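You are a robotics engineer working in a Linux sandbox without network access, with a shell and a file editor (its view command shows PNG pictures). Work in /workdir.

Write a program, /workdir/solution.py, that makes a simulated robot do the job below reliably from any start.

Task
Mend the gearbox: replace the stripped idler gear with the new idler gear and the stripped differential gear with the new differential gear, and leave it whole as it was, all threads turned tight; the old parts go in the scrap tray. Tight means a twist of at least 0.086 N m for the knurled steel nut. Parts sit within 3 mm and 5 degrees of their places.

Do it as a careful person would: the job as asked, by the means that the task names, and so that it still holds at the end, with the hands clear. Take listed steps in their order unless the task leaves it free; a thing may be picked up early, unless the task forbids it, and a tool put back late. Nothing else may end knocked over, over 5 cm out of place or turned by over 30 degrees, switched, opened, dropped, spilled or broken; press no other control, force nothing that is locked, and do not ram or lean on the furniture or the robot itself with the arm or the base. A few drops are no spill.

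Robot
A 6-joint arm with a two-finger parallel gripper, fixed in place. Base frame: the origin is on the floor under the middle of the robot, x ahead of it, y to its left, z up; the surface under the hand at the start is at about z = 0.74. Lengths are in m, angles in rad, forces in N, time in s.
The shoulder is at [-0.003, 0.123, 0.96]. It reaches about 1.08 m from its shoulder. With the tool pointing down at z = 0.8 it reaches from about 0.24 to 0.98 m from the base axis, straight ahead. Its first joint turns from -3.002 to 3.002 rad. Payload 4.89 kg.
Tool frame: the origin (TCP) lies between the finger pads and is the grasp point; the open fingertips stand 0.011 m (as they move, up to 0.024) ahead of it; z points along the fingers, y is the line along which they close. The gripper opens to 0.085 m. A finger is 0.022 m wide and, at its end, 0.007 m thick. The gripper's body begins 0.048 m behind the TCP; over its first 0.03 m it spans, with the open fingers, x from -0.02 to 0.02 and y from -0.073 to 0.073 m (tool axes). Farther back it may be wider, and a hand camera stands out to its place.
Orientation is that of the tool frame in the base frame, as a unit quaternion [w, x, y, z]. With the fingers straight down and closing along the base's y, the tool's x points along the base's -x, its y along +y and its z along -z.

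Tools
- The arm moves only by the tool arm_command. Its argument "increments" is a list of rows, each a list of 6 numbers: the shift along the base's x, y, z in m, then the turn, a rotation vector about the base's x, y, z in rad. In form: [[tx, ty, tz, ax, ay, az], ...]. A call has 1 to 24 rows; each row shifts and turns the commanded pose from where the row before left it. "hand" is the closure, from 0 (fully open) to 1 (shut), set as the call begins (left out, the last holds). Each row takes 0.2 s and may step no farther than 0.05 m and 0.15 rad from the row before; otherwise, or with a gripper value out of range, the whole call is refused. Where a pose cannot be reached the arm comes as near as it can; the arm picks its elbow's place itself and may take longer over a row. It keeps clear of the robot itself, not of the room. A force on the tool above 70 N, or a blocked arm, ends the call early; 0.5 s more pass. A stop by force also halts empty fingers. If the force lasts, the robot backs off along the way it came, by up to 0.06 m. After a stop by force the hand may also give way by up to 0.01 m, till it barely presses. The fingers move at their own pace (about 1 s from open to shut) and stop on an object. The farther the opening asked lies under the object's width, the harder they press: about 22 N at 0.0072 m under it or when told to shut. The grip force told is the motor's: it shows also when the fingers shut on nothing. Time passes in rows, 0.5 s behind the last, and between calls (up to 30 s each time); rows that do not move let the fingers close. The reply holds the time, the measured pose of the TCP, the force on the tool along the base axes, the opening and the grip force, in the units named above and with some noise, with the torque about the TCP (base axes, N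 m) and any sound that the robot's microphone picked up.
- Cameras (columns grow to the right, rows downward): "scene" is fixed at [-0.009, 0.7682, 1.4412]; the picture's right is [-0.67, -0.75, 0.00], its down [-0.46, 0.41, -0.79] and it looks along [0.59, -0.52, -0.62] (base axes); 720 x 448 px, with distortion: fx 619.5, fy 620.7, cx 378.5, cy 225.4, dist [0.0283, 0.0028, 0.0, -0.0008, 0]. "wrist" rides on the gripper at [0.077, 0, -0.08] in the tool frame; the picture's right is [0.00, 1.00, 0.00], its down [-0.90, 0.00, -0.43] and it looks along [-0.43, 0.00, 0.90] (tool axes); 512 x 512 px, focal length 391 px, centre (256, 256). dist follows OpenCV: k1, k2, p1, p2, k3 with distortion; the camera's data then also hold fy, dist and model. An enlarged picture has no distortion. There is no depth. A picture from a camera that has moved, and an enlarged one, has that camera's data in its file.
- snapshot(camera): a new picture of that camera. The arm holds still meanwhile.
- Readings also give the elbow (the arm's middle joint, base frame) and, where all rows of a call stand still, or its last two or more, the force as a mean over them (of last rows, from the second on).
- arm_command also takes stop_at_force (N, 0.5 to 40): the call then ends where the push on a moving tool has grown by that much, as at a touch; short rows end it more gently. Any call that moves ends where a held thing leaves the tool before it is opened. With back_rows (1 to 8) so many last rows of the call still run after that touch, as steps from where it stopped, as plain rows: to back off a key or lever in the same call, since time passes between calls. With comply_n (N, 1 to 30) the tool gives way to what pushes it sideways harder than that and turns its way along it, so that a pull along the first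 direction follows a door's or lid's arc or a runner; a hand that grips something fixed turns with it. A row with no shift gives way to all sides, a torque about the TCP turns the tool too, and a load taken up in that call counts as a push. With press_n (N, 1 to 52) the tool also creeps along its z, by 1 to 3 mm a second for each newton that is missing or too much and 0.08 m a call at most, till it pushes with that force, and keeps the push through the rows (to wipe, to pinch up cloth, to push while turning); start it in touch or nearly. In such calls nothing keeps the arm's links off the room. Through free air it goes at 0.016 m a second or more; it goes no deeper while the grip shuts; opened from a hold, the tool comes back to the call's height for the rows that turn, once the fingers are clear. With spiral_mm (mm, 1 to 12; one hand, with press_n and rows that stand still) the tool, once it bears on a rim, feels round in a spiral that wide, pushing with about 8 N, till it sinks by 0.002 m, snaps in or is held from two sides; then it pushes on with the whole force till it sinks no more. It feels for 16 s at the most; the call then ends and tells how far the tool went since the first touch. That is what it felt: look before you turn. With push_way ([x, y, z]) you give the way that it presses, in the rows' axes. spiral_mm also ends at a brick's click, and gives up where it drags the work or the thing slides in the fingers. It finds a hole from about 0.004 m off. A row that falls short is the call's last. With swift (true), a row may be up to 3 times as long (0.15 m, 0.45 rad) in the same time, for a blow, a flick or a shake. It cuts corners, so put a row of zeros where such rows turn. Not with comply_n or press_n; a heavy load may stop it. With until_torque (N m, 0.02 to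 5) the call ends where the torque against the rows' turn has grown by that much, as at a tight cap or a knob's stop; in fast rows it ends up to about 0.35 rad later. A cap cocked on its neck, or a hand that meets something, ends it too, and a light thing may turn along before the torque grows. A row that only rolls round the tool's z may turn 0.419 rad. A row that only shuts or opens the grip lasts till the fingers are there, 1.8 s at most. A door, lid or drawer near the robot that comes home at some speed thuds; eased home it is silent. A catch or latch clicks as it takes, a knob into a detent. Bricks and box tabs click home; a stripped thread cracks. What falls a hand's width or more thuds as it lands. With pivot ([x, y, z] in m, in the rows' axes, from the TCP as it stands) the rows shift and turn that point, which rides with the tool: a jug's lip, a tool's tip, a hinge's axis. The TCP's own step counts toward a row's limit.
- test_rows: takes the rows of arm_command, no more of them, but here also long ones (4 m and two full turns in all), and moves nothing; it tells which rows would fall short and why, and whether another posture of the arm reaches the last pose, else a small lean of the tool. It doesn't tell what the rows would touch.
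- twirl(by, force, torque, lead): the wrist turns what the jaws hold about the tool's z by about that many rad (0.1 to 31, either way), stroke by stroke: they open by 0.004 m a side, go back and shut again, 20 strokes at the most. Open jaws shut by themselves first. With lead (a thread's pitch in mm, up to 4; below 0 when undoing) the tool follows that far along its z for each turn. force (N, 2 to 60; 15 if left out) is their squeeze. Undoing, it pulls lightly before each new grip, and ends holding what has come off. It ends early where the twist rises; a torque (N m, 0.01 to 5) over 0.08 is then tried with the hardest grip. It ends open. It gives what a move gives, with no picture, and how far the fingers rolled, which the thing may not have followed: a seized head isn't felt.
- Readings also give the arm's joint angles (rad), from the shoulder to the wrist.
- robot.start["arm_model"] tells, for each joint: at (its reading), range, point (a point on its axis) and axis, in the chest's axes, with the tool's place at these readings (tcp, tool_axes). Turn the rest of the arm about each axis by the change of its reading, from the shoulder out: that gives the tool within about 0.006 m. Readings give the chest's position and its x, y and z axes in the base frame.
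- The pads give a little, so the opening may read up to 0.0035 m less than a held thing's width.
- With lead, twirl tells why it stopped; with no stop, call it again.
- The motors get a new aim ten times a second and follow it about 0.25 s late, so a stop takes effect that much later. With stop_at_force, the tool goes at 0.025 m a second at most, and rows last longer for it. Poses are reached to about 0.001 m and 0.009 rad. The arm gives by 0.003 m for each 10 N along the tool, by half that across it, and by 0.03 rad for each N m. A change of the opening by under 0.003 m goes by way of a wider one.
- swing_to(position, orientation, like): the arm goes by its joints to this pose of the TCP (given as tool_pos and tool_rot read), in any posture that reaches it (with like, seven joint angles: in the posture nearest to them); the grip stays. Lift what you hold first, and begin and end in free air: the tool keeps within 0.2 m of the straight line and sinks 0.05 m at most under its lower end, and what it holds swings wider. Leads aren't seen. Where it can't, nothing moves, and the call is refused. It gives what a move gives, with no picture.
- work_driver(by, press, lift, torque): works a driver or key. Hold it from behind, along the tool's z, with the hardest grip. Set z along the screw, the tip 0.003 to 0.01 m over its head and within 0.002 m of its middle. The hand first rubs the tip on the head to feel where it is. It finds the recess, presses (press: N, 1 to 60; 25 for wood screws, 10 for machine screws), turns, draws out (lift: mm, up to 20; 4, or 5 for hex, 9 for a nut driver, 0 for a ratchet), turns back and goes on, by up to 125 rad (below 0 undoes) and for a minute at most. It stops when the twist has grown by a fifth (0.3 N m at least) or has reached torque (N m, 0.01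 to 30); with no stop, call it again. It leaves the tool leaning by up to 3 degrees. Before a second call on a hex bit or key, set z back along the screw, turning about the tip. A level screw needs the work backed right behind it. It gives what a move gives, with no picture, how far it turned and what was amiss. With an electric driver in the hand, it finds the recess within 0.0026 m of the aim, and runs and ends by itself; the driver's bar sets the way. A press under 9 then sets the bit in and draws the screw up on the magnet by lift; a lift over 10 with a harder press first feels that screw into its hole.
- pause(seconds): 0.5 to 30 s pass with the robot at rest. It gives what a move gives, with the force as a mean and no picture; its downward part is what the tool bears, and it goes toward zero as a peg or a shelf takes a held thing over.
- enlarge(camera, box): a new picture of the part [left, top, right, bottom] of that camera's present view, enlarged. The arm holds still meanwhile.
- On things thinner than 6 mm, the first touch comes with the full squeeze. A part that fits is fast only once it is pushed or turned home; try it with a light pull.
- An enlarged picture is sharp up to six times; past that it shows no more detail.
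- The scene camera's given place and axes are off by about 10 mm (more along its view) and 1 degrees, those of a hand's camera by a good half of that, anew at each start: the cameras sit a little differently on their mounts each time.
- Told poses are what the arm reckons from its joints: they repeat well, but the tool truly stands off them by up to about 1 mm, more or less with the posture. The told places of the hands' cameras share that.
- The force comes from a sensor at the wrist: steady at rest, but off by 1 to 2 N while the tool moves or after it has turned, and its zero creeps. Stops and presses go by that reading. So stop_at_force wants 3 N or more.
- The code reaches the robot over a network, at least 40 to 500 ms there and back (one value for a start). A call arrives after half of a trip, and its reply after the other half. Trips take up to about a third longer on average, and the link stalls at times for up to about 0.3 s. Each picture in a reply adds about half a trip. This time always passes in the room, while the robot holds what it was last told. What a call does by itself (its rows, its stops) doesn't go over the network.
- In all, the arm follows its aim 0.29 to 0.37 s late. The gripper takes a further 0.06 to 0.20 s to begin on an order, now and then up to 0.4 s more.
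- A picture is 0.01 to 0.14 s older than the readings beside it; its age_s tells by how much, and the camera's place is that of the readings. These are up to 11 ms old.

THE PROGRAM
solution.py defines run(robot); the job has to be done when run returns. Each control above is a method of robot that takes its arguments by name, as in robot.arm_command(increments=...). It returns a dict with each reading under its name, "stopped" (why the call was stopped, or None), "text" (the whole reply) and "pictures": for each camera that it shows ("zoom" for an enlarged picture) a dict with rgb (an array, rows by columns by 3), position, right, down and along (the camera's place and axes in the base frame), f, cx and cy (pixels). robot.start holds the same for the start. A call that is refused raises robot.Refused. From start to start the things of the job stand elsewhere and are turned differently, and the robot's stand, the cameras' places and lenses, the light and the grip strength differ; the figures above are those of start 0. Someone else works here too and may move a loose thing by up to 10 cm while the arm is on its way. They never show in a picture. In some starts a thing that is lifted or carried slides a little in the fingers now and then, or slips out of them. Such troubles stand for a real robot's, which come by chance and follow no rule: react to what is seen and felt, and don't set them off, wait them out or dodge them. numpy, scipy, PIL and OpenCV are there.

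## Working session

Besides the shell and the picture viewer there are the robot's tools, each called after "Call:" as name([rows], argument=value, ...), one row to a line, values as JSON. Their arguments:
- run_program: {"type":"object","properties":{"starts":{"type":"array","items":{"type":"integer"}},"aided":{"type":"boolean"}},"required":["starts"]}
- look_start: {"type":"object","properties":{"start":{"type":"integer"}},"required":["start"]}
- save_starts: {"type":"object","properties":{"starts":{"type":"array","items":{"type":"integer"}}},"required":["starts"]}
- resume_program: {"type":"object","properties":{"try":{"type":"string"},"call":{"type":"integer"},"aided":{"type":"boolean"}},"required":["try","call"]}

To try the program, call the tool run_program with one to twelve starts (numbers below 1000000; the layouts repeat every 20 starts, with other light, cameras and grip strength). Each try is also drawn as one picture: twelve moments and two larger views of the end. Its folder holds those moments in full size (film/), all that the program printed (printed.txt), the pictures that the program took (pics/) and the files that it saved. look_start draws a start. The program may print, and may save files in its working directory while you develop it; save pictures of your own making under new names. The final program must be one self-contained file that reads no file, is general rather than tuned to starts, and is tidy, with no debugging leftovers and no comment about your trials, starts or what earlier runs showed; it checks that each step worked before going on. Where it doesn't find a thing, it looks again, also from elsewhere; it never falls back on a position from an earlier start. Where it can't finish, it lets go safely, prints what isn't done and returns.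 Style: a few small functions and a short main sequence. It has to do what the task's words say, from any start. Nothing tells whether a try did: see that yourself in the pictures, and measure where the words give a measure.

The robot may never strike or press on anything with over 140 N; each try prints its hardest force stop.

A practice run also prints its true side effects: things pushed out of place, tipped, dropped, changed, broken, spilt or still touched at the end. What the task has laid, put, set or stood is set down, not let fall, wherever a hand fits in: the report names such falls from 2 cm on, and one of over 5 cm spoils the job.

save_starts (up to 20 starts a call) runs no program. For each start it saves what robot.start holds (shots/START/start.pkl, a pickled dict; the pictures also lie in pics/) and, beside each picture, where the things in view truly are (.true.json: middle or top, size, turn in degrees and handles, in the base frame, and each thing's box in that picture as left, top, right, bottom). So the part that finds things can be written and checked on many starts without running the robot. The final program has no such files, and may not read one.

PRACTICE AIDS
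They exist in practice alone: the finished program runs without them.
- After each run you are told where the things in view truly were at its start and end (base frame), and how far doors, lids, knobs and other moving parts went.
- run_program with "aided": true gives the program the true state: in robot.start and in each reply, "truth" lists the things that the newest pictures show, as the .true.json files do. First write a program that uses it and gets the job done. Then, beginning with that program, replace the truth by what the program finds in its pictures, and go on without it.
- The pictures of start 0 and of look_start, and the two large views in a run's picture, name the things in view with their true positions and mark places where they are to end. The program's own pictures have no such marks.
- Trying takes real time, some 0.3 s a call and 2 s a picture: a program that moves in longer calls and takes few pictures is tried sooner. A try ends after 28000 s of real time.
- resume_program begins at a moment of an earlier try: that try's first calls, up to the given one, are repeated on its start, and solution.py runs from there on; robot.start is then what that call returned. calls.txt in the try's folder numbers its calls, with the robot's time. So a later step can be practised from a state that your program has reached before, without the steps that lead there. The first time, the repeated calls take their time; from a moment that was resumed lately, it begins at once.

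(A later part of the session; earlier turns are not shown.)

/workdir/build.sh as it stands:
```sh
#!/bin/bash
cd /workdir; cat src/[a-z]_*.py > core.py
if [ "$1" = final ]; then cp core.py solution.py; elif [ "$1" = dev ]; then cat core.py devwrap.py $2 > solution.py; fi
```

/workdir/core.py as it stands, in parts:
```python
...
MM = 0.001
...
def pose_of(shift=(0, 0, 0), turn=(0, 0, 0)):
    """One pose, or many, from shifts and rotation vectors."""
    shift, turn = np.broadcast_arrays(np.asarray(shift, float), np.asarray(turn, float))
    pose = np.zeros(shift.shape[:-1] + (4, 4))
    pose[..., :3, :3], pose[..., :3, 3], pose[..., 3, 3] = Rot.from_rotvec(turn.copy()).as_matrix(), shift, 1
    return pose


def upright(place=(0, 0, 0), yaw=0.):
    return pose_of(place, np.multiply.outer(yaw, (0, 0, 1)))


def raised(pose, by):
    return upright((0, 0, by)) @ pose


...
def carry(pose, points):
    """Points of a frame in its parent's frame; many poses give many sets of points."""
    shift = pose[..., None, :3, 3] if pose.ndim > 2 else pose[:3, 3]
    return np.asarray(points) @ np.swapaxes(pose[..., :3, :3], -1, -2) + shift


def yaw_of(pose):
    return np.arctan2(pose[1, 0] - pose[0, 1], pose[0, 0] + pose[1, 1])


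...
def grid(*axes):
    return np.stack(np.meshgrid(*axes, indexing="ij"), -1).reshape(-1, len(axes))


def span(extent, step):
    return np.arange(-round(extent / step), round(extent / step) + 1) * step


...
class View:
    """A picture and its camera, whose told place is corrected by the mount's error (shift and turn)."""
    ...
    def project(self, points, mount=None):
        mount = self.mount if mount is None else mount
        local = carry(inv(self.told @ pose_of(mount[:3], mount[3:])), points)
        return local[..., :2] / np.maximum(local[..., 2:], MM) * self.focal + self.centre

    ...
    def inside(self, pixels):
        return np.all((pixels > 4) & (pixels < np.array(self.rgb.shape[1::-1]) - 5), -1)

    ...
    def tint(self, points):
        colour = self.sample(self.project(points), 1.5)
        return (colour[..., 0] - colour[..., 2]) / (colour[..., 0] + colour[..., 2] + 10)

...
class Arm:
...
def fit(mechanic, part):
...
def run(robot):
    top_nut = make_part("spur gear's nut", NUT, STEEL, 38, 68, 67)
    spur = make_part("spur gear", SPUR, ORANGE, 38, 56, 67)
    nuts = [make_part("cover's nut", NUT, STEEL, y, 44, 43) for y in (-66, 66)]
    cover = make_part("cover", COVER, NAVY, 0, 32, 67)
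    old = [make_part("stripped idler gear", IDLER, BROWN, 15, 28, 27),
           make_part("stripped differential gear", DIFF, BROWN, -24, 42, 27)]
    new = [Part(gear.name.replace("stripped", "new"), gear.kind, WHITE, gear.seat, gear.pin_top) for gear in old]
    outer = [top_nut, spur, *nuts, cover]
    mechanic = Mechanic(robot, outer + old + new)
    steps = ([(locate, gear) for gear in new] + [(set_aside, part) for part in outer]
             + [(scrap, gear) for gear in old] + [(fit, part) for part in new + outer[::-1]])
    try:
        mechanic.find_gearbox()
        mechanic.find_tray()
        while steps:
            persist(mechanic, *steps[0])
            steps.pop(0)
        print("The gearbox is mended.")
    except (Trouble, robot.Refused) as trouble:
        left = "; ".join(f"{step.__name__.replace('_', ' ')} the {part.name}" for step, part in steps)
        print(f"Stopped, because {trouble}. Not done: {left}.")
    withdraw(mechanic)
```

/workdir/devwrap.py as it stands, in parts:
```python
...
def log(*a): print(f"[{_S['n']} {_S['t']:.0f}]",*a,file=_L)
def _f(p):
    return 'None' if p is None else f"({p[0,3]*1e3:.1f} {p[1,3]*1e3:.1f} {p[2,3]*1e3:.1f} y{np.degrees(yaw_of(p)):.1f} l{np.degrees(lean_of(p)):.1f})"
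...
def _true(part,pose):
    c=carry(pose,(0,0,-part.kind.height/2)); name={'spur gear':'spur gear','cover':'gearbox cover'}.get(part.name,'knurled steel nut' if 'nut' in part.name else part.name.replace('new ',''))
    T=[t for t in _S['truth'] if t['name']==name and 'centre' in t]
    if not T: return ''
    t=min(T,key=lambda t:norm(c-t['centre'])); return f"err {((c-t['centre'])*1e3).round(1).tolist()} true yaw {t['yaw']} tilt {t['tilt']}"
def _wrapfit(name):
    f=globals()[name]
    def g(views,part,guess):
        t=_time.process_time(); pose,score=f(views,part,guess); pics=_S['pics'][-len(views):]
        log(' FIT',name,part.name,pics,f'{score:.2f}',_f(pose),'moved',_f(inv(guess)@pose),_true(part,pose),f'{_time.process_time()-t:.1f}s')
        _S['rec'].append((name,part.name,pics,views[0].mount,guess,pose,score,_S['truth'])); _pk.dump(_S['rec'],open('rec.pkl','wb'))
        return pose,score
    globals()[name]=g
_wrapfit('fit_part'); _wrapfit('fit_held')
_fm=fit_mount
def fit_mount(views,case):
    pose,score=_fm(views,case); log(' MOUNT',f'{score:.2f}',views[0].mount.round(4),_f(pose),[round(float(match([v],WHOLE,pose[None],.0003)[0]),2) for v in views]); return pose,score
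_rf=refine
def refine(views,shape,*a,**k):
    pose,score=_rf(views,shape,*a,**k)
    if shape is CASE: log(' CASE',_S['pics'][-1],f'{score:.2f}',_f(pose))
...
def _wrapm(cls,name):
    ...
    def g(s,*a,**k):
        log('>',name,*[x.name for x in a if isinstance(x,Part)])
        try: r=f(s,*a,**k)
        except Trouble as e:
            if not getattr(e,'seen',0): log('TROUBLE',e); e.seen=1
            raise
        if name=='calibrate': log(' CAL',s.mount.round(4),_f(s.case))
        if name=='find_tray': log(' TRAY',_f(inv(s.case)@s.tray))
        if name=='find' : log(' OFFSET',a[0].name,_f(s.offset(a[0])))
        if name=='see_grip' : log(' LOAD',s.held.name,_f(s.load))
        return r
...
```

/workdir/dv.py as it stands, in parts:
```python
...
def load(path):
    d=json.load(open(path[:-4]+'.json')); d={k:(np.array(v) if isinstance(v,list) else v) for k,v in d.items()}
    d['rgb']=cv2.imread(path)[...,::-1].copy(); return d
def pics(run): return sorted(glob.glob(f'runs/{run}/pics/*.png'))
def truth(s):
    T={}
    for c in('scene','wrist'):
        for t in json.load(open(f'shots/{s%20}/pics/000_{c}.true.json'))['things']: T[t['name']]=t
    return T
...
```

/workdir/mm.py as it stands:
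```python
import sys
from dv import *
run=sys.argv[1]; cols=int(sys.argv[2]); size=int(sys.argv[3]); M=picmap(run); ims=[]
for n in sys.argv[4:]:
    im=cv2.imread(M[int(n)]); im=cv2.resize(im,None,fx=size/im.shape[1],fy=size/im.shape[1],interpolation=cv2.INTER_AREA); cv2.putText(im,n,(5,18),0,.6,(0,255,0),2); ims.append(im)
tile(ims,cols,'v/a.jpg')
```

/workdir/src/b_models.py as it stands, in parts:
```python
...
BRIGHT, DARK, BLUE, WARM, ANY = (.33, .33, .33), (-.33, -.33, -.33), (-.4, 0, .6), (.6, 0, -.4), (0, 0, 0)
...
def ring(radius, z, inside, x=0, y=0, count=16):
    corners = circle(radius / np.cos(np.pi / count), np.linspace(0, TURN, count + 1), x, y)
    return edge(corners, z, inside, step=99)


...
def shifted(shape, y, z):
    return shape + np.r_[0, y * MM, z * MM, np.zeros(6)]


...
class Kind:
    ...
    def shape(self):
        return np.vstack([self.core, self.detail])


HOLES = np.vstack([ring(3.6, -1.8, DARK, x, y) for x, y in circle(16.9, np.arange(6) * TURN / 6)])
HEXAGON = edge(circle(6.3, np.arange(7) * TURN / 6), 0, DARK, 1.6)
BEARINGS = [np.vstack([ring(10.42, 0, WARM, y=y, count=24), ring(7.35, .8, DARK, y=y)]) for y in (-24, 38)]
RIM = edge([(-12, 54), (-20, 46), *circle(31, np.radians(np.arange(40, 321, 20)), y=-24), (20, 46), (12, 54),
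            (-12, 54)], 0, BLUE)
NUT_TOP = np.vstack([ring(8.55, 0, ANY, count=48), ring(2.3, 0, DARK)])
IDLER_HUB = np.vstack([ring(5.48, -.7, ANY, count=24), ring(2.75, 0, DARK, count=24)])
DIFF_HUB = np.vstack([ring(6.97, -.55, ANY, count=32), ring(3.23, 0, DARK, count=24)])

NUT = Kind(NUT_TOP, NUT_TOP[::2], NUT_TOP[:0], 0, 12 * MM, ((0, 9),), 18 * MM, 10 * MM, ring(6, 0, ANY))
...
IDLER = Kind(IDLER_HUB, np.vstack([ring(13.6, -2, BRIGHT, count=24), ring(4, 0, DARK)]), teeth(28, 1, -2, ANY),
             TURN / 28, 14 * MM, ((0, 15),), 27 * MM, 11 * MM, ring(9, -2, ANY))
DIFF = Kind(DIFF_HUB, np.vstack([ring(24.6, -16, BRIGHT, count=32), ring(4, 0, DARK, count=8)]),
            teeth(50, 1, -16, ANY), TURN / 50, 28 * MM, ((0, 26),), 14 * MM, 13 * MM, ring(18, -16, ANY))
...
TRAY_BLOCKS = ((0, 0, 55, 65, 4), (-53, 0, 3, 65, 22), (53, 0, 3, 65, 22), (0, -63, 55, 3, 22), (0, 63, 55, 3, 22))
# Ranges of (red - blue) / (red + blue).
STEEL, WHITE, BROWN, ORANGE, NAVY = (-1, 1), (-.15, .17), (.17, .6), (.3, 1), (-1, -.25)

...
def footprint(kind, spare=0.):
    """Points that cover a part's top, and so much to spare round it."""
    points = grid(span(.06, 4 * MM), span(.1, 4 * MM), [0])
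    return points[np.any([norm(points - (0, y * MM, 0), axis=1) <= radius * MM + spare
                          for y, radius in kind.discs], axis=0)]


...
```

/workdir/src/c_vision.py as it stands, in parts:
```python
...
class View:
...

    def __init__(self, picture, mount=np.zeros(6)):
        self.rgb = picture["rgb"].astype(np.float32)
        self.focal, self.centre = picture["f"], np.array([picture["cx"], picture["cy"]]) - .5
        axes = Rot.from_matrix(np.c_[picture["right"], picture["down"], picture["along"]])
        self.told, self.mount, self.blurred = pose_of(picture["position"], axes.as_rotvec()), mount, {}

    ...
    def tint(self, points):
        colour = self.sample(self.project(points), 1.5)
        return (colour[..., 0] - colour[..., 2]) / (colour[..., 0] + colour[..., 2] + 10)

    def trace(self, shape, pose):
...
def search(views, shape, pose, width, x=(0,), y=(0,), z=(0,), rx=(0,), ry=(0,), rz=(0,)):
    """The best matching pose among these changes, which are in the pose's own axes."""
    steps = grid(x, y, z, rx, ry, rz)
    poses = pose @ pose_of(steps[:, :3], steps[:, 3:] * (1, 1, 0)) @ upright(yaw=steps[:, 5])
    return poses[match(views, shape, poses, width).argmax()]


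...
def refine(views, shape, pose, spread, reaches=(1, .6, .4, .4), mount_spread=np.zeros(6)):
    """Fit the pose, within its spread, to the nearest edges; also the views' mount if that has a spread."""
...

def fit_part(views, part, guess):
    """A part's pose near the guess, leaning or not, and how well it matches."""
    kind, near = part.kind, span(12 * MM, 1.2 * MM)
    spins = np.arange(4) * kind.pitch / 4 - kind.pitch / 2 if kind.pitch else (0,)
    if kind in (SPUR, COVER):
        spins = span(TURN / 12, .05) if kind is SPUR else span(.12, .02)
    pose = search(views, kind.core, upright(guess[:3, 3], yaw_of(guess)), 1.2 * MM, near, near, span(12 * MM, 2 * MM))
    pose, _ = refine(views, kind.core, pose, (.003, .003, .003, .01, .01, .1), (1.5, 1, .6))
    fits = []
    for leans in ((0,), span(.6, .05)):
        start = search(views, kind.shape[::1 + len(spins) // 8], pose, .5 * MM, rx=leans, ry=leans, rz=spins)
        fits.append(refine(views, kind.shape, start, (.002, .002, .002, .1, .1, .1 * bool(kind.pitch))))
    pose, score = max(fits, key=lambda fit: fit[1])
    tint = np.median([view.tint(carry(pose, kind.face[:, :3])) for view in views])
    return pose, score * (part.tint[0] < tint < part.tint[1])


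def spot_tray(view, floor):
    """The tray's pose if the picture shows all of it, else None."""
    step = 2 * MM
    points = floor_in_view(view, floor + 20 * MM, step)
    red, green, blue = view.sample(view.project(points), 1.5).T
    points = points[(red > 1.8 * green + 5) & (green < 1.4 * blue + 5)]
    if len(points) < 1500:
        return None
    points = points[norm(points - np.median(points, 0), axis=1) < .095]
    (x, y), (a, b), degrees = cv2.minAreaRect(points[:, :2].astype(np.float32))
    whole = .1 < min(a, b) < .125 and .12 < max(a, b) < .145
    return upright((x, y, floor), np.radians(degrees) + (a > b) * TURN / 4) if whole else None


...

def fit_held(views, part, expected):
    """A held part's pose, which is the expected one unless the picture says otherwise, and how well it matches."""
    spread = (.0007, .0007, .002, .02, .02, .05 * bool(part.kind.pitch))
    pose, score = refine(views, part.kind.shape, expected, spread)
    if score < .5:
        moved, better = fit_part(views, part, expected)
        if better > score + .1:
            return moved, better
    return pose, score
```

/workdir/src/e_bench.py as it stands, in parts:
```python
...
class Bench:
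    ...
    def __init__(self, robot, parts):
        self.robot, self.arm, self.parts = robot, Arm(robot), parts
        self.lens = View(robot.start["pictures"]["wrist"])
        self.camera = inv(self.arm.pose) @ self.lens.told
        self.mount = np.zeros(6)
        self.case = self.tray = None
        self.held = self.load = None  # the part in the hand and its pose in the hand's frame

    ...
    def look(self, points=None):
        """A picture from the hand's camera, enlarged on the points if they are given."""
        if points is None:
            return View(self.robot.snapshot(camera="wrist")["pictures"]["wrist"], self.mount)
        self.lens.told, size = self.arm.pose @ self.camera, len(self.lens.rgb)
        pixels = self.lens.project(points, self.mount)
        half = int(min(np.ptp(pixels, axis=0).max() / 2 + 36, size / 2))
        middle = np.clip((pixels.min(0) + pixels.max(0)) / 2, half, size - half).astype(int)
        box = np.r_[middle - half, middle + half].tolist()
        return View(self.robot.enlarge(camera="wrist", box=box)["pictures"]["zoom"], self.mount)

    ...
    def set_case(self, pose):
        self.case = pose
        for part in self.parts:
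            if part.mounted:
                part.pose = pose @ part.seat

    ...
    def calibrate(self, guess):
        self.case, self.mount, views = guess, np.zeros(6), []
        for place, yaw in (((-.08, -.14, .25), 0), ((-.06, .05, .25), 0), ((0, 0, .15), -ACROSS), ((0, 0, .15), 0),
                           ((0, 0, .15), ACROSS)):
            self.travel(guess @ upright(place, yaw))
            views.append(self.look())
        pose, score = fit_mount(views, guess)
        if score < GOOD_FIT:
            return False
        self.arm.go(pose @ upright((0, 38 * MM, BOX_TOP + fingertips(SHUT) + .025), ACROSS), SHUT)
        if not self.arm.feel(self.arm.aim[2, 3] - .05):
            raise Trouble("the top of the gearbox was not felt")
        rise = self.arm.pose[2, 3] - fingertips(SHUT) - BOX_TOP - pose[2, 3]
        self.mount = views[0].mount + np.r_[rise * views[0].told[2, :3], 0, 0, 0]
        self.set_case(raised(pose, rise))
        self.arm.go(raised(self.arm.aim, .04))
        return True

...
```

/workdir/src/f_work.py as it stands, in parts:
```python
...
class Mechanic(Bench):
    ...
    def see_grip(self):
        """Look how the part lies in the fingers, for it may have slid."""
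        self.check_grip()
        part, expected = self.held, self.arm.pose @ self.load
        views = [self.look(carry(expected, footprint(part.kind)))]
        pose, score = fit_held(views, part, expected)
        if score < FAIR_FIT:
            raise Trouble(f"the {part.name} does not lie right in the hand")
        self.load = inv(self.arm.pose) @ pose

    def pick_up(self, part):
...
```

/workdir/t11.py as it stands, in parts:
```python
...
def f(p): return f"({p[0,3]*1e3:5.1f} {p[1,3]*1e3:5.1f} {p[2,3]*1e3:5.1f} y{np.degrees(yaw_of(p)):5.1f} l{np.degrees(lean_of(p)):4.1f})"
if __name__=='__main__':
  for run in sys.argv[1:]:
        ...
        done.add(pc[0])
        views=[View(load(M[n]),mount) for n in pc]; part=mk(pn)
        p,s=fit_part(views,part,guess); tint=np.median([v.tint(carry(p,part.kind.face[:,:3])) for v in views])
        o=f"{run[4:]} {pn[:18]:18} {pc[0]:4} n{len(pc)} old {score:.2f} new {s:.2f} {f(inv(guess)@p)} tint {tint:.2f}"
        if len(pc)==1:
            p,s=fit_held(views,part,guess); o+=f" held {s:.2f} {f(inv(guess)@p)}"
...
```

```bash
cd /workdir && ls runs; cat > t12.py <<'E'
from dv import *
cal=pickle.load(open('cal.pkl','rb'))
for s,(mount,case) in cal.items():
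    run=[r for r in sorted(glob.glob(f'runs/*_start{s}')) if r[5:8]<'011'][-1][5:]
    o=[]
    for f in pics(run):
        if 'wrist' not in f or '/000' in f: continue
        v=View(load(f),mount)
        if v.told[2,3]<.9: continue
        def tt(P):
            ok=v.inside(v.project(P)); return np.median(v.tint(P[ok])) if ok.sum()>5 else np.nan
        T=truth(s); g=[tt(np.array(T[n]['centre'])+(0,0,dz)+k.face[:,:3]) if n in T else np.nan for n,k,dz in(('idler gear',IDLER,.007),('differential gear',DIFF,.014))]
        o.append([tt(carry(case,grid(span(.08,.01),span(.28,.01),[0]))),tt(carry(case,shifted(NUT.face,38,68)[:,:3])),*g])
    print(s,run,np.nanmedian(o,0).round(2),np.nanstd(o,0).round(2))
E
python3 t12.py 2>/dev/null
```

```text
002_start0
003_start0
004_start0
005_start0
006_start0
007_start0
008_start0
009_start0
010_start10
010_start13
010_start18
010_start2
010_start3
010_start5
010_start7
010_start8
011_start0
011_start3
011_start8
0 009_start0 nan nan
2 010_start2 [-0.04  0.08  0.02  0.03] [0.   0.01 0.   0.  ]
3 010_start3 [-0.01  0.11  0.06  0.06] [0.   0.01 0.   0.  ]
8 010_start8 [-0.09  0.03 -0.02 -0.02] [0.   0.01 0.   0.  ]
10 010_start10 [-0.05  0.07  0.02  0.01] [0.   0.01 0.   0.  ]
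13 010_start13 [-0.02  0.1   0.05  0.05] [0.   0.01 0.   0.  ]
18 010_start18 [-0.09  0.03 -0.01 -0.01] [0.   0.01 0.   0.  ]
5 010_start5 [-0.09  0.03 -0.02 -0.02] [0.   0.01 0.   0.  ]
7 010_start7 [-0.02  0.11  0.05  0.05] [0.   0.01 0.03 0.  ]
```

```bash
cd /workdir && python3 - <<'E'
p='src/b_models.py'; s=open(p).read()
s=s.replace("""# Ranges of (red - blue) / (red + blue).
STEEL, WHITE, BROWN, ORANGE, NAVY = (-1, 1), (-.15, .17), (.17, .6), (.3, 1), (-1, -.25)""","""# Ranges of (red - blue) / (red + blue), counted from that of the grey board.
STEEL, WHITE, BROWN, ORANGE, NAVY = (-2, 2), (-.05, .15), (.15, .55), (.3, 2), (-2, -.25)""")
s=s.replace("""        return np.vstack([self.core, self.detail])
""","""        return np.vstack([self.core, self.detail])

    @property
    def spins(self):
        \"\"\"Small turns among which one brings its teeth into line.\"\"\"
        return span(.12, .024) if self.pitch else np.zeros(1)
""")
open(p,'w').write(s)
p='src/c_vision.py'; s=open(p).read()
s=s.replace("""    def __init__(self, picture, mount=np.zeros(6)):
        self.rgb = picture["rgb"].astype(np.float32)""","""    def __init__(self, picture, mount=np.zeros(6), grey=0.):
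        self.rgb, self.grey = picture["rgb"].astype(np.float32), grey""")
s=s.replace("(colour[..., 0] + colour[..., 2] + 10)\n","(colour[..., 0] + colour[..., 2] + 10) - self.grey\n")
s=s.replace('''    """The best matching pose among these changes, which are in the pose's own axes."""
    steps = grid(x, y, z, rx, ry, rz)
    poses = pose @ pose_of(steps[:, :3], steps[:, 3:] * (1, 1, 0)) @ upright(yaw=steps[:, 5])
''','''    """The best match among these changes to a pose, or to several; they are in the pose's own axes."""
    steps = grid(x, y, z, rx, ry, rz)
    changes = pose_of(steps[:, :3], steps[:, 3:] * (1, 1, 0)) @ upright(yaw=steps[:, 5])
    poses = (pose[..., None, :, :] @ changes).reshape(-1, 4, 4)
''')
a=s.index("def fit_part"); b=s.index("def spot_tray")
s=s[:a]+'''def fit_part(views, part, guess):
    """A part's pose near the guess, leaning or not, and how well it matches."""
    kind, near = part.kind, span(12 * MM, 1.2 * MM)
    pose = search(views, kind.core, upright(guess[:3, 3], yaw_of(guess)), 1.2 * MM, near, near, span(12 * MM, 2 * MM))
    pose, _ = refine(views, kind.core, pose, (.003, .003, .003, .01, .01, .1), (1.5, 1, .6))
    fits = []
    for leans in ((0,), span(.6, .05)):
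        start = search(views, kind.shape[::2], pose, .5 * MM, rx=leans, ry=leans, rz=kind.spins)
        start = search(views, kind.shape, start, .5 * MM, rz=span(min(kind.pitch / 2, .55), .01))
        fits.append(refine(views, kind.shape, start, (.002, .002, .002, .1, .1, .1 * bool(kind.pitch))))
    pose, score = max(fits, key=lambda fit: fit[1])
    tint = np.median([view.tint(carry(pose, kind.face[:, :3])) for view in views])
    return pose, score * (part.tint[0] < tint < part.tint[1])


'''+s[b:]
a=s.index("def fit_held")
s=s[:a]+'''def fit_held(view, kind, hand, load):
    """A held part's pose and how well it matches: about as it was gripped, unless it is seen to have slid."""
    near = span(14 * MM, MM)
    place = search([view], kind.core, hand @ load, MM, near, near)[:3, 3]
    sight = (place - view.told[:3, 3]) / norm(place - view.told[:3, 3])
    in_line = upright(place + np.outer(span(18 * MM, 1.5 * MM), sight), yaw_of(hand))
    starts = (search([view], kind.shape, hand @ load, .5 * MM, rz=kind.spins / 2),
              search([view], kind.shape[::2], in_line, .4 * MM, ry=span(.6, .05), rz=yaw_of(load) + kind.spins))
    spread = (.0007, .0007, .002, .02, .02, .05 * bool(kind.pitch))
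    kept, slid = (refine([view], kind.shape, start, spread) for start in starts)
    return slid if slid[1] > kept[1] + .04 else kept
'''
open(p,'w').write(s)
p='src/e_bench.py'; s=open(p).read()
s=s.replace("        self.mount = np.zeros(6)\n","        self.mount, self.grey = np.zeros(6), 0.\n")
s=s.replace('["wrist"], self.mount)','["wrist"], self.mount, self.grey)').replace('["zoom"], self.mount)','["zoom"], self.mount, self.grey)')
s=s.replace("""        self.set_case(raised(pose, rise))
""","""        self.set_case(raised(pose, rise))
        self.grey = np.median(views[0].tint(carry(pose, grid(span(.06, .01), span(.08, .01) - .19, [0]))))
""")
open(p,'w').write(s)
p='src/f_work.py'; s=open(p).read()
s=s.replace("""        part, expected = self.held, self.arm.pose @ self.load
        views = [self.look(carry(expected, footprint(part.kind)))]
        pose, score = fit_held(views, part, expected)
""","""        part, hand = self.held, self.arm.pose
        pose, score = fit_held(self.look(carry(hand @ self.load, footprint(part.kind))), part.kind, hand, self.load)
""").replace("""        self.load = inv(self.arm.pose) @ pose
""","""        self.load = inv(hand) @ pose
""")
open(p,'w').write(s)
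s=open('devwrap.py').read()
s=s.replace("_wrapfit('fit_part'); _wrapfit('fit_held')","""_wrapfit('fit_part')
_fh=fit_held
def fit_held(view,kind,hand,load):
    t=_time.process_time(); pose,score=_fh(view,kind,hand,load); pics=_S['pics'][-1:]; part=_S['m'].held
    log(' FIT held',part.name,pics,f'{score:.2f}',_f(pose),'slid',_f(inv(hand)@pose@inv(upright(yaw=yaw_of(load)))-np.pad(load[:3,3:],((0,1),(3,0)))),_true(part,pose),f'{_time.process_time()-t:.1f}s')
    _S['rec'].append(('fit_held',part.name,pics,view.mount,(hand,load),pose,score,_S['truth'])); _pk.dump(_S['rec'],open('rec.pkl','wb'))
    return pose,score""").replace("        log('>',name,","        _S['m']=s; log('>',name,").replace("log(' CAL',s.mount.round(4),","log(' CAL',s.mount.round(4),round(s.grey,3),")
open('devwrap.py','w').write(s)
s=open('t11.py').read()
s=s.replace("p,s=fit_part(views,part,guess); tint","p,s=fit_part(views,part,guess) if len(pc)>1 else fit_held(views[0],part.kind,views[0].told@inv(CAM),inv(views[0].told@inv(CAM))@guess); tint").replace("if len(pc)==1:","if 0:").replace("if __name__","_s=pickle.load(open('shots/0/start.pkl','rb'))\nclass _R: start=_s\nCAM=inv(Arm(_R).pose)@View(_s['pictures']['wrist']).told\nif __name__").replace("mount) for n in pc]","mount,{'0':.03,'3':-.01,'8':-.09}[run[9:]]) for n in pc]")
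open('t11.py','w').write(s)
E
./build.sh; time python3 t11.py 011_start0 011_start3 011_start8 | sort -k2,3 | cut -c6-
```

```text
8 cover               222 n1 old 0.55 new 0.55 ( -0.3  -0.5   0.4 y  0.4 l 0.3) tint -0.67
0 cover               229 n1 old 0.57 new 0.56 ( -0.5   0.5  -0.4 y  0.2 l 0.2) tint -0.69
8 cover               229 n2 old 0.73 new 0.73 (  0.2   0.2  -0.8 y -0.0 l 0.7) tint -0.67
0 cover               236 n2 old 0.74 new 0.74 (  0.1  -0.1   0.8 y -0.2 l 0.5) tint -0.73
3 cover               242 n1 old 0.56 new 0.56 (  0.7  -0.2   0.1 y  0.1 l 0.6) tint -0.64
3 cover               249 n2 old 0.74 new 0.74 ( -0.9  -0.3   0.1 y -0.2 l 0.5) tint -0.67
0 cover's nut         127 n1 old 0.60 new 0.61 ( -0.5  -0.5   0.1 y  0.0 l 0.3) tint 0.11
0 cover's nut         134 n2 old 0.51 new 0.56 (  3.4  -0.6   4.0 y  0.0 l 0.9) tint 0.11
0 cover's nut         205 n1 old 0.55 new 0.57 ( -0.3  -0.2   0.3 y  0.0 l 0.3) tint 0.12
0 cover's nut         212 n2 old 0.56 new 0.63 (  0.4  -0.9   0.4 y -0.0 l 1.0) tint 0.11
3 cover's nut         120 n1 old 0.61 new 0.65 ( -0.0  -0.3  -0.0 y  0.0 l 0.3) tint 0.11
3 cover's nut         127 n2 old 0.44 new 0.53 (  0.6  -0.6   0.8 y  0.0 l 0.4) tint 0.12
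3 cover's nut         198 n1 old 0.56 new 0.56 ( -0.2   0.3   0.5 y  0.0 l 0.2) tint 0.12
3 cover's nut         205 n2 old 0.51 new 0.56 (  0.1  -0.2  -0.4 y -0.0 l 1.4) tint 0.11
3 cover's nut         218 n1 old 0.29 new 0.30 (  5.2   4.0   8.0 y  0.0 l22.6) tint 0.03
3 cover's nut         225 n2 old 0.54 new 0.61 (  0.7   1.0  -1.2 y  0.0 l 0.1) tint 0.11
8 cover's nut         120 n1 old 0.50 new 0.55 (  0.2   0.2   0.3 y -0.0 l 0.3) tint 0.13
8 cover's nut         127 n2 old 0.46 new 0.54 (  1.1   0.3   0.5 y  0.0 l 0.4) tint 0.13
8 cover's nut         198 n1 old 0.52 new 0.61 (  0.2   0.7   0.1 y -0.0 l 0.2) tint 0.14
8 cover's nut         205 n2 old 0.53 new 0.59 (  0.6  -0.0   0.9 y  0.0 l 0.5) tint 0.12
0 new differential g   36 n2 old 0.75 new 0.76 (  3.2   2.5  -8.6 y -6.5 l 0.1) tint 0.06
3 new differential g   29 n2 old 0.56 new 0.56 (-10.2  -3.1  -2.8 y -2.6 l15.5) tint 0.07
8 new differential g   29 n2 old 0.74 new 0.76 (  0.3   0.3   0.4 y  4.2 l 0.2) tint 0.07
0 new idler gear       23 n2 old 0.69 new 0.71 (  1.0   0.1   0.3 y -4.3 l 0.2) tint 0.07
3 new idler gear       23 n2 old 0.74 new 0.76 ( -1.3   0.5   0.1 y  7.0 l 0.3) tint 0.07
8 new idler gear       23 n2 old 0.76 new 0.77 (  1.8  -0.9  -3.8 y -4.9 l27.6) tint 0.07
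0 spur gear            89 n1 old 0.51 new 0.52 (  0.3   0.1   0.4 y -1.9 l 1.2) tint 0.52
0 spur gear            96 n2 old 0.67 new 0.67 ( -0.4   0.1  -0.1 y -0.0 l 0.3) tint 0.71
3 spur gear            82 n1 old 0.52 new 0.53 (  0.3  -0.3   0.6 y -2.1 l 2.1) tint 0.56
3 spur gear            89 n2 old 0.42 new 0.63 ( -0.2   0.5  -1.2 y -0.0 l 0.2) tint 0.72
8 spur gear            82 n1 old 0.50 new 0.51 ( -0.2  -0.7   0.2 y -1.8 l 2.0) tint 0.64
8 spur gear            89 n2 old 0.44 new 0.65 (  0.2   0.6  -0.4 y -0.1 l 0.3) tint 0.78
0 spur gear's nut      66 n1 old 0.61 new 0.66 ( -0.1  -0.1   0.7 y  0.0 l 0.4) tint 0.12
0 spur gear's nut      73 n2 old 0.55 new 0.62 (  1.1  -0.2   0.8 y  0.0 l 0.4) tint 0.11
3 spur gear's nut      59 n1 old 0.66 new 0.70 ( -0.3   0.3   0.4 y -0.0 l 0.3) tint 0.11
3 spur gear's nut      66 n2 old 0.52 new 0.59 (  0.7  -0.7   0.1 y  0.0 l 0.5) tint 0.11
8 spur gear's nut      59 n1 old 0.56 new 0.64 ( -0.2   0.1   0.7 y -0.0 l 0.1) tint 0.13
8 spur gear's nut      66 n2 old 0.53 new 0.60 ( -0.1   0.6   0.7 y  0.0 l 0.4) tint 0.12
0 stripped idler gea  242 n2 old 0.39 new 0.52 ( -0.3  -0.3   0.3 y -4.7 l 0.3) tint 0.29
0 stripped idler gea  257 n1 old 0.27 new 0.52 (  0.2  -0.1  -0.1 y -4.7 l 0.3) tint 0.21
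0 stripped idler gea  262 n1 old 0.21 new 0.52 ( -0.3   0.4  -0.1 y -4.7 l 0.5) tint 0.18
0 stripped idler gea  265 n1 old 0.20 new 0.51 ( -0.1   0.2  -0.1 y -4.8 l 0.4) tint 0.18
0 stripped idler gea  268 n1 old 0.22 new 0.52 (  0.2   0.1   0.0 y -4.7 l 0.4) tint 0.18
0 stripped idler gea  271 n1 old 0.21 new 0.52 (  0.0   0.2  -0.2 y -4.7 l 0.4) tint 0.18
3 stripped idler gea  255 n2 old 0.38 new 0.51 (  0.2  -0.1  -0.4 y -4.7 l 0.6) tint 0.27
3 stripped idler gea  270 n1 old 0.26 new 0.53 ( -0.1  -0.3   0.3 y -4.6 l 0.1) tint 0.19
3 stripped idler gea  275 n1 old 0.00 new 0.50 (  0.3  -0.2  -0.0 y -4.6 l 0.1) tint 0.17
3 stripped idler gea  278 n1 old 0.00 new 0.51 (  0.6  -0.5   0.1 y -4.6 l 0.2) tint 0.17
8 stripped idler gea  235 n2 old 0.40 new 0.53 (  0.3   0.1   0.1 y -4.6 l 0.5) tint 0.28
8 stripped idler gea  250 n1 old 0.00 new 0.53 ( -0.4  -0.4   0.4 y -0.2 l 0.1) tint 0.20
8 stripped idler gea  255 n1 old 0.00 new 0.50 ( -0.4   0.4   0.6 y -0.3 l 0.3) tint 0.19
8 stripped idler gea  258 n1 old 0.00 new 0.51 ( -0.6  -0.5   0.1 y -0.1 l 0.1) tint 0.18
8 stripped idler gea  261 n1 old 0.00 new 0.53 ( -1.1   0.4   0.1 y -0.3 l 0.3) tint 0.18
8 stripped idler gea  264 n1 old 0.00 new 0.49 ( -0.8  -0.1   0.5 y -0.2 l 0.1) tint 0.18
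real	0m24.726s
user	0m25.159s
sys	0m1.785s
```

```bash
cd /workdir && python3 mm.py 011_start3 3 450 218 198 120
```

```text
(no output)
```

View /workdir/v/a.jpg

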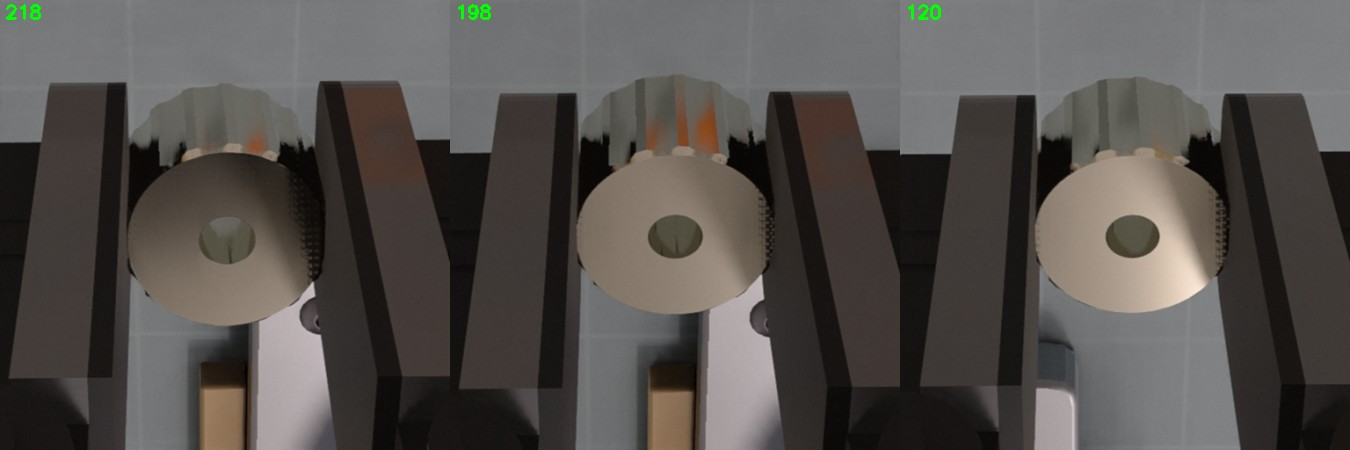

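```bash
cd /workdir && python3 - <<'E'
p='src/b_models.py'; s=open(p).read()
s=s.replace("ring(2.3, 0, DARK)])\nIDLER","ring(2.3, 0, ANY)])\nIDLER").replace("ring(2.75, 0, DARK, count=24)","ring(2.75, 0, ANY, count=24)").replace("ring(3.23, 0, DARK, count=24)","ring(3.23, 0, ANY, count=24)")
open(p,'w').write(s)
E
./build.sh; python3 t11.py 011_start0 011_start3 011_start8 | sort -k2,3 | cut -c6- | grep -v -E 'cover  |spur gear  ' | awk '{print}' | cut -c1-100 | grep -E "nut|new d|new i| 2[45][0-9] "
```

```text
0 cover's nut         127 n1 old 0.60 new 0.61 ( -0.5  -0.5   0.1 y  0.0 l 0.3) tint 0.11
0 cover's nut         134 n2 old 0.51 new 0.56 (  3.4  -0.6   4.0 y  0.0 l 0.9) tint 0.11
0 cover's nut         205 n1 old 0.55 new 0.57 ( -0.3  -0.2   0.3 y  0.0 l 0.3) tint 0.12
0 cover's nut         212 n2 old 0.56 new 0.63 (  0.4  -0.9   0.4 y -0.0 l 1.0) tint 0.11
3 cover's nut         120 n1 old 0.61 new 0.65 ( -0.0  -0.3  -0.0 y  0.0 l 0.3) tint 0.11
3 cover's nut         127 n2 old 0.44 new 0.53 (  0.6  -0.6   0.8 y  0.0 l 0.4) tint 0.12
3 cover's nut         198 n1 old 0.56 new 0.56 ( -0.2   0.3   0.5 y -0.0 l 0.2) tint 0.12
3 cover's nut         205 n2 old 0.51 new 0.56 (  0.1  -0.2  -0.4 y -0.0 l 1.4) tint 0.11
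3 cover's nut         218 n1 old 0.29 new 0.47 (  2.3   2.2  -3.5 y  0.0 l10.8) tint 0.12
3 cover's nut         225 n2 old 0.54 new 0.61 (  0.7   1.0  -1.2 y  0.0 l 0.1) tint 0.11
8 cover's nut         120 n1 old 0.50 new 0.55 (  0.2   0.2   0.3 y -0.0 l 0.3) tint 0.13
8 cover's nut         127 n2 old 0.46 new 0.54 (  1.1   0.3   0.5 y  0.0 l 0.4) tint 0.13
8 cover's nut         198 n1 old 0.52 new 0.60 (  0.2   0.7   0.1 y -0.0 l 0.2) tint 0.14
8 cover's nut         205 n2 old 0.53 new 0.59 (  0.6  -0.0   0.9 y  0.0 l 0.5) tint 0.12
0 new differential g   36 n2 old 0.75 new 0.76 (  3.2   2.5  -8.6 y -6.5 l 0.1) tint 0.06
3 new differential g   29 n2 old 0.56 new 0.56 (-10.2  -3.1  -2.8 y -2.6 l15.5) tint 0.07
8 new differential g   29 n2 old 0.74 new 0.76 (  0.3   0.3   0.4 y  4.2 l 0.2) tint 0.07
0 new idler gear       23 n2 old 0.69 new 0.71 (  1.0   0.1   0.3 y -4.3 l 0.2) tint 0.07
3 new idler gear       23 n2 old 0.74 new 0.76 ( -1.3   0.5   0.1 y  7.0 l 0.3) tint 0.07
8 new idler gear       23 n2 old 0.76 new 0.77 (  1.8  -0.9  -3.8 y -4.9 l27.6) tint 0.07
0 spur gear's nut      66 n1 old 0.61 new 0.66 ( -0.1  -0.1   0.7 y  0.0 l 0.4) tint 0.12
0 spur gear's nut      73 n2 old 0.55 new 0.62 (  1.1  -0.2   0.8 y  0.0 l 0.4) tint 0.11
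3 spur gear's nut      59 n1 old 0.66 new 0.70 ( -0.3   0.3   0.4 y  0.0 l 0.3) tint 0.11
3 spur gear's nut      66 n2 old 0.52 new 0.59 (  0.7  -0.7   0.1 y  0.0 l 0.5) tint 0.11
8 spur gear's nut      59 n1 old 0.56 new 0.64 ( -0.2   0.1   0.7 y -0.0 l 0.1) tint 0.13
8 spur gear's nut      66 n2 old 0.53 new 0.60 ( -0.1   0.6   0.7 y  0.0 l 0.4) tint 0.12
0 stripped idler gea  242 n2 old 0.39 new 0.52 ( -0.3  -0.3   0.3 y -4.7 l 0.4) tint 0.29
0 stripped idler gea  257 n1 old 0.27 new 0.52 (  0.2  -0.1  -0.1 y -4.7 l 0.3) tint 0.21
3 stripped idler gea  255 n2 old 0.38 new 0.52 (  0.2  -0.1  -0.4 y -4.7 l 0.6) tint 0.27
8 stripped idler gea  250 n1 old 0.00 new 0.53 ( -0.4  -0.4   0.4 y -0.2 l 0.1) tint 0.20
8 stripped idler gea  255 n1 old 0.00 new 0.50 ( -0.4   0.4   0.6 y -0.3 l 0.3) tint 0.19
8 stripped idler gea  258 n1 old 0.00 new 0.51 ( -0.6  -0.5   0.1 y -0.1 l 0.1) tint 0.18
```

```bash
cd /workdir && ./build.sh dev && python3 -c "import solution"
```

```text
(no output)
```

Call:
run_program(starts=[1,2,4,6,8], aided=true)

```text
start 1: the program ran to its end; ended at 2340 s after 1208 calls; force stops 0; side effects: none; picture: runs/012_start1/film.png
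truly, at the start (base frame, m): idler gear middle [0.393, 0.277, 0.747], turned -156.0 degrees; differential gear middle [0.387, 0.136, 0.754], turned -177.0 degrees; gearbox cover middle [0.544, 0.269, 0.772], turned -90.0 degrees; spur gear middle [0.544, 0.307, 0.8], turned -90.0 degrees; knurled steel nut middle [0.544, 0.335, 0.787], turned -90.0 degrees; knurled steel nut middle [0.544, 0.203, 0.787], turned -90.0 degrees; knurled steel nut middle [0.544, 0.307, 0.811], turned -90.0 degrees; stripped differential gear middle [0.544, 0.245, 0.777], turned -90.0 degrees; scrap top [0.604, 0.481, 0.753], turned -90.0 degrees
truly, at the end (base frame, m): differential gear middle [0.544, 0.246, 0.777], turned -176.0 degrees; gearbox cover middle [0.544, 0.27, 0.772], turned -90.0 degrees; spur gear middle [0.523, 0.091, 0.754], turned -88.0 degrees; knurled steel nut middle [0.544, 0.336, 0.787], turned 96.0 degrees; knurled steel nut middle [0.594, 0.13, 0.755], turned 125.0 degrees; knurled steel nut middle [0.544, 0.131, 0.755], turned 106.0 degrees; stripped idler gear middle [0.602, 0.51, 0.76], turned -85.0 degrees; stripped differential gear middle [0.602, 0.462, 0.767], turned -87.0 degrees; scrap top [0.604, 0.481, 0.753], turned -90.0 degrees; gearbox case middle [0.543, 0.272, 0.782], turned -90.0 degrees; gearbox board middle [0.569, 0.267, 0.747], turned -90.0 degrees; scrap tray middle [0.604, 0.481, 0.76], turned -90.0 degrees; gearbox leaflet middle [0.804, 0.323, 0.873], turned -88.0 degrees
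Stopped, because the cover's nut does not get tight. Not done: fit the cover's nut; fit the cover's nut; fit the spur gear; fit the spur gear's nut.

start 2: the program ran to its end; ended at 2339 s after 1210 calls; force stops 0; side effects: none; picture: runs/012_start2/film.png
truly, at the start (base frame, m): idler gear middle [0.477, 0.253, 0.756], turned -30.0 degrees; differential gear middle [0.554, 0.048, 0.759], turned 65.0 degrees; gearbox cover middle [0.544, 0.369, 0.772], turned -90.0 degrees; spur gear middle [0.544, 0.407, 0.8], turned -90.0 degrees; knurled steel nut middle [0.544, 0.435, 0.787], turned -90.0 degrees; knurled steel nut middle [0.544, 0.303, 0.787], turned -90.0 degrees; knurled steel nut middle [0.544, 0.407, 0.811], turned -90.0 degrees; stripped differential gear middle [0.544, 0.345, 0.777], turned -90.0 degrees; scrap top [0.604, 0.581, 0.753], turned -90.0 degrees; gearbox case middle [0.544, 0.371, 0.782], turned -90.0 degrees; gearbox board middle [0.569, 0.366, 0.747], turned -90.0 degrees; gearbox leaflet middle [0.829, 0.473, 0.873], turned -89.0 degrees
truly, at the end (base frame, m): differential gear middle [0.543, 0.344, 0.777], turned 69.0 degrees; gearbox cover middle [0.543, 0.368, 0.772], turned -90.0 degrees; spur gear middle [0.573, 0.189, 0.754], turned -88.0 degrees; knurled steel nut middle [0.543, 0.434, 0.787], turned 122.0 degrees; knurled steel nut middle [0.493, 0.208, 0.755], turned 117.0 degrees; knurled steel nut middle [0.543, 0.228, 0.755], turned 108.0 degrees; stripped idler gear middle [0.6, 0.609, 0.76], turned -85.0 degrees; stripped differential gear middle [0.601, 0.56, 0.767], turned -87.0 degrees; scrap top [0.603, 0.58, 0.753], turned -90.0 degrees; gearbox case middle [0.543, 0.37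, 0.782], turned -90.0 degrees; gearbox board middle [0.568, 0.365, 0.747], turned -90.0 degrees; scrap tray middle [0.603, 0.58, 0.76], turned -90.0 degrees; gearbox leaflet middle [0.829, 0.473, 0.873], turned -89.0 degrees
Stopped, because the cover's nut does not get tight. Not done: fit the cover's nut; fit the cover's nut; fit the spur gear; fit the spur gear's nut.

start 4: the program ran to its end; ended at 2309 s after 1199 calls; force stops 0; side effects: none; picture: runs/012_start4/film.png
truly, at the start (base frame, m): idler gear middle [0.351, 0.544, 0.756], turned 90.0 degrees; differential gear middle [0.274, 0.501, 0.763], turned -36.0 degrees; gearbox cover middle [0.159, 0.681, 0.772], turned -45.0 degrees; spur gear middle [0.132, 0.708, 0.8], turned -45.0 degrees; knurled steel nut middle [0.112, 0.728, 0.787], turned -45.0 degrees; knurled steel nut middle [0.206, 0.634, 0.787], turned -45.0 degrees; knurled steel nut middle [0.132, 0.708, 0.811], turned -45.0 degrees; stripped differential gear middle [0.176, 0.664, 0.777], turned -45.0 degrees; scrap top [0.052, 0.873, 0.753], turned -45.0 degrees; gearbox case middle [0.158, 0.682, 0.782], turned -45.0 degrees; gearbox board middle [0.179, 0.696, 0.747], turned -45.0 degrees; scrap tray middle [0.052, 0.873, 0.76], turned -45.0 degrees
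truly, at the end (base frame, m): differential gear middle [0.176, 0.665, 0.777], turned -37.0 degrees; gearbox cover middle [0.158, 0.681, 0.772], turned -44.0 degrees; spur gear middle [0.314, 0.582, 0.754], turned -43.0 degrees; knurled steel nut middle [0.112, 0.727, 0.787], turned 164.0 degrees; knurled steel nut middle [0.222, 0.547, 0.755], turned 160.0 degrees; knurled steel nut middle [0.26, 0.579, 0.755], turned 151.0 degrees; stripped idler gear middle [0.028, 0.892, 0.76], turned -40.0 degrees; stripped differential gear middle [0.064, 0.857, 0.767], turned -43.0 degrees; scrap top [0.051, 0.873, 0.753], turned -45.0 degrees; gearbox case middle [0.157, 0.682, 0.782], turned -45.0 degrees; gearbox board middle [0.178, 0.696, 0.747], turned -45.0 degrees; scrap tray middle [0.051, 0.873, 0.76], turned -45.0 degrees; gearbox leaflet middle [0.284, 0.967, 0.873], turned -47.0 degrees
Stopped, because the cover's nut does not get tight. Not done: fit the cover's nut; fit the cover's nut; fit the spur gear; fit the spur gear's nut.

start 6: the program ran to its end; ended at 2160 s after 1209 calls; force stops 0; side effects: none; picture: runs/012_start6/film.png
truly, at the start (base frame, m): idler gear middle [0.674, 0.164, 0.756], turned -95.0 degrees; differential gear middle [0.397, 0.08, 0.754], turned 53.0 degrees; gearbox cover middle [0.594, 0.169, 0.772], turned -90.0 degrees; spur gear middle [0.594, 0.207, 0.8], turned -90.0 degrees; knurled steel nut middle [0.594, 0.235, 0.787], turned -90.0 degrees; knurled steel nut middle [0.594, 0.103, 0.787], turned -90.0 degrees; knurled steel nut middle [0.594, 0.207, 0.811], turned -90.0 degrees; stripped differential gear middle [0.594, 0.145, 0.777], turned -90.0 degrees; scrap top [0.654, 0.381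, 0.753], turned -90.0 degrees; gearbox case middle [0.594, 0.171, 0.782], turned -90.0 degrees; gearbox board middle [0.619, 0.166, 0.747], turned -90.0 degrees; scrap tray middle [0.654, 0.381, 0.76], turned -90.0 degrees
truly, at the end (base frame, m): differential gear middle [0.594, 0.146, 0.777], turned 54.0 degrees; gearbox cover middle [0.594, 0.17, 0.772], turned -90.0 degrees; spur gear middle [0.625, -0.01, 0.754], turned -88.0 degrees; knurled steel nut middle [0.594, 0.236, 0.787], turned 109.0 degrees; knurled steel nut middle [0.545, 0.029, 0.755], turned 139.0 degrees; knurled steel nut middle [0.594, 0.03, 0.755], turned 120.0 degrees; stripped idler gear middle [0.652, 0.41, 0.76], turned -86.0 degrees; stripped differential gear middle [0.652, 0.362, 0.767], turned -88.0 degrees; scrap top [0.654, 0.381, 0.753], turned -90.0 degrees; gearbox case middle [0.594, 0.172, 0.782], turned -90.0 degrees; gearbox board middle [0.619, 0.166, 0.747], turned -90.0 degrees; scrap tray middle [0.654, 0.381, 0.76], turned -90.0 degrees; gearbox leaflet middle [0.913, 0.22, 0.873], turned -103.0 degrees
Stopped, because the cover's nut does not get tight. Not done: fit the cover's nut; fit the cover's nut; fit the spur gear; fit the spur gear's nut.

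start 8: the program ran to its end; ended at 2298 s after 1211 calls; force stops 0; side effects: none; picture: runs/012_start8/film.png
truly, at the start (base frame, m): idler gear middle [0.333, -0.545, 0.752], turned -169.0 degrees; differential gear middle [0.026, -0.649, 0.763], turned 75.0 degrees; gearbox cover middle [0.319, -0.644, 0.772], turned 180.0 degrees; spur gear middle [0.357, -0.644, 0.8], turned -180.0 degrees; knurled steel nut middle [0.385, -0.644, 0.787], turned 180.0 degrees; knurled steel nut middle [0.253, -0.644, 0.787], turned 180.0 degrees; knurled steel nut middle [0.357, -0.644, 0.811], turned 180.0 degrees; stripped differential gear middle [0.295, -0.644, 0.777], turned -180.0 degrees; scrap top [0.531, -0.704, 0.753], turned -180.0 degrees
truly, at the end (base frame, m): differential gear middle [0.294, -0.645, 0.777], turned 72.0 degrees; gearbox cover middle [0.318, -0.645, 0.772], turned -180.0 degrees; spur gear middle [0.138, -0.676, 0.754], turned -178.0 degrees; knurled steel nut middle [0.384, -0.644, 0.787], turned 7.0 degrees; knurled steel nut middle [0.178, -0.595, 0.755], turned 42.0 degrees; knurled steel nut middle [0.179, -0.645, 0.755], turned 29.0 degrees; stripped idler gear middle [0.56, -0.702, 0.76], turned -175.0 degrees; stripped differential gear middle [0.51, -0.702, 0.767], turned -177.0 degrees; scrap top [0.531, -0.705, 0.753], turned -180.0 degrees; gearbox case middle [0.32, -0.644, 0.782], turned -180.0 degrees; gearbox board middle [0.316, -0.67, 0.747], turned -180.0 degrees; scrap tray middle [0.531, -0.705, 0.76], turned -180.0 degrees; gearbox leaflet middle [0.344, -0.935, 0.873], turned 172.0 degrees
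Stopped, because the cover's nut does not get tight. Not done: fit the cover's nut; fit the cover's nut; fit the spur gear; fit the spur gear's nut.
```

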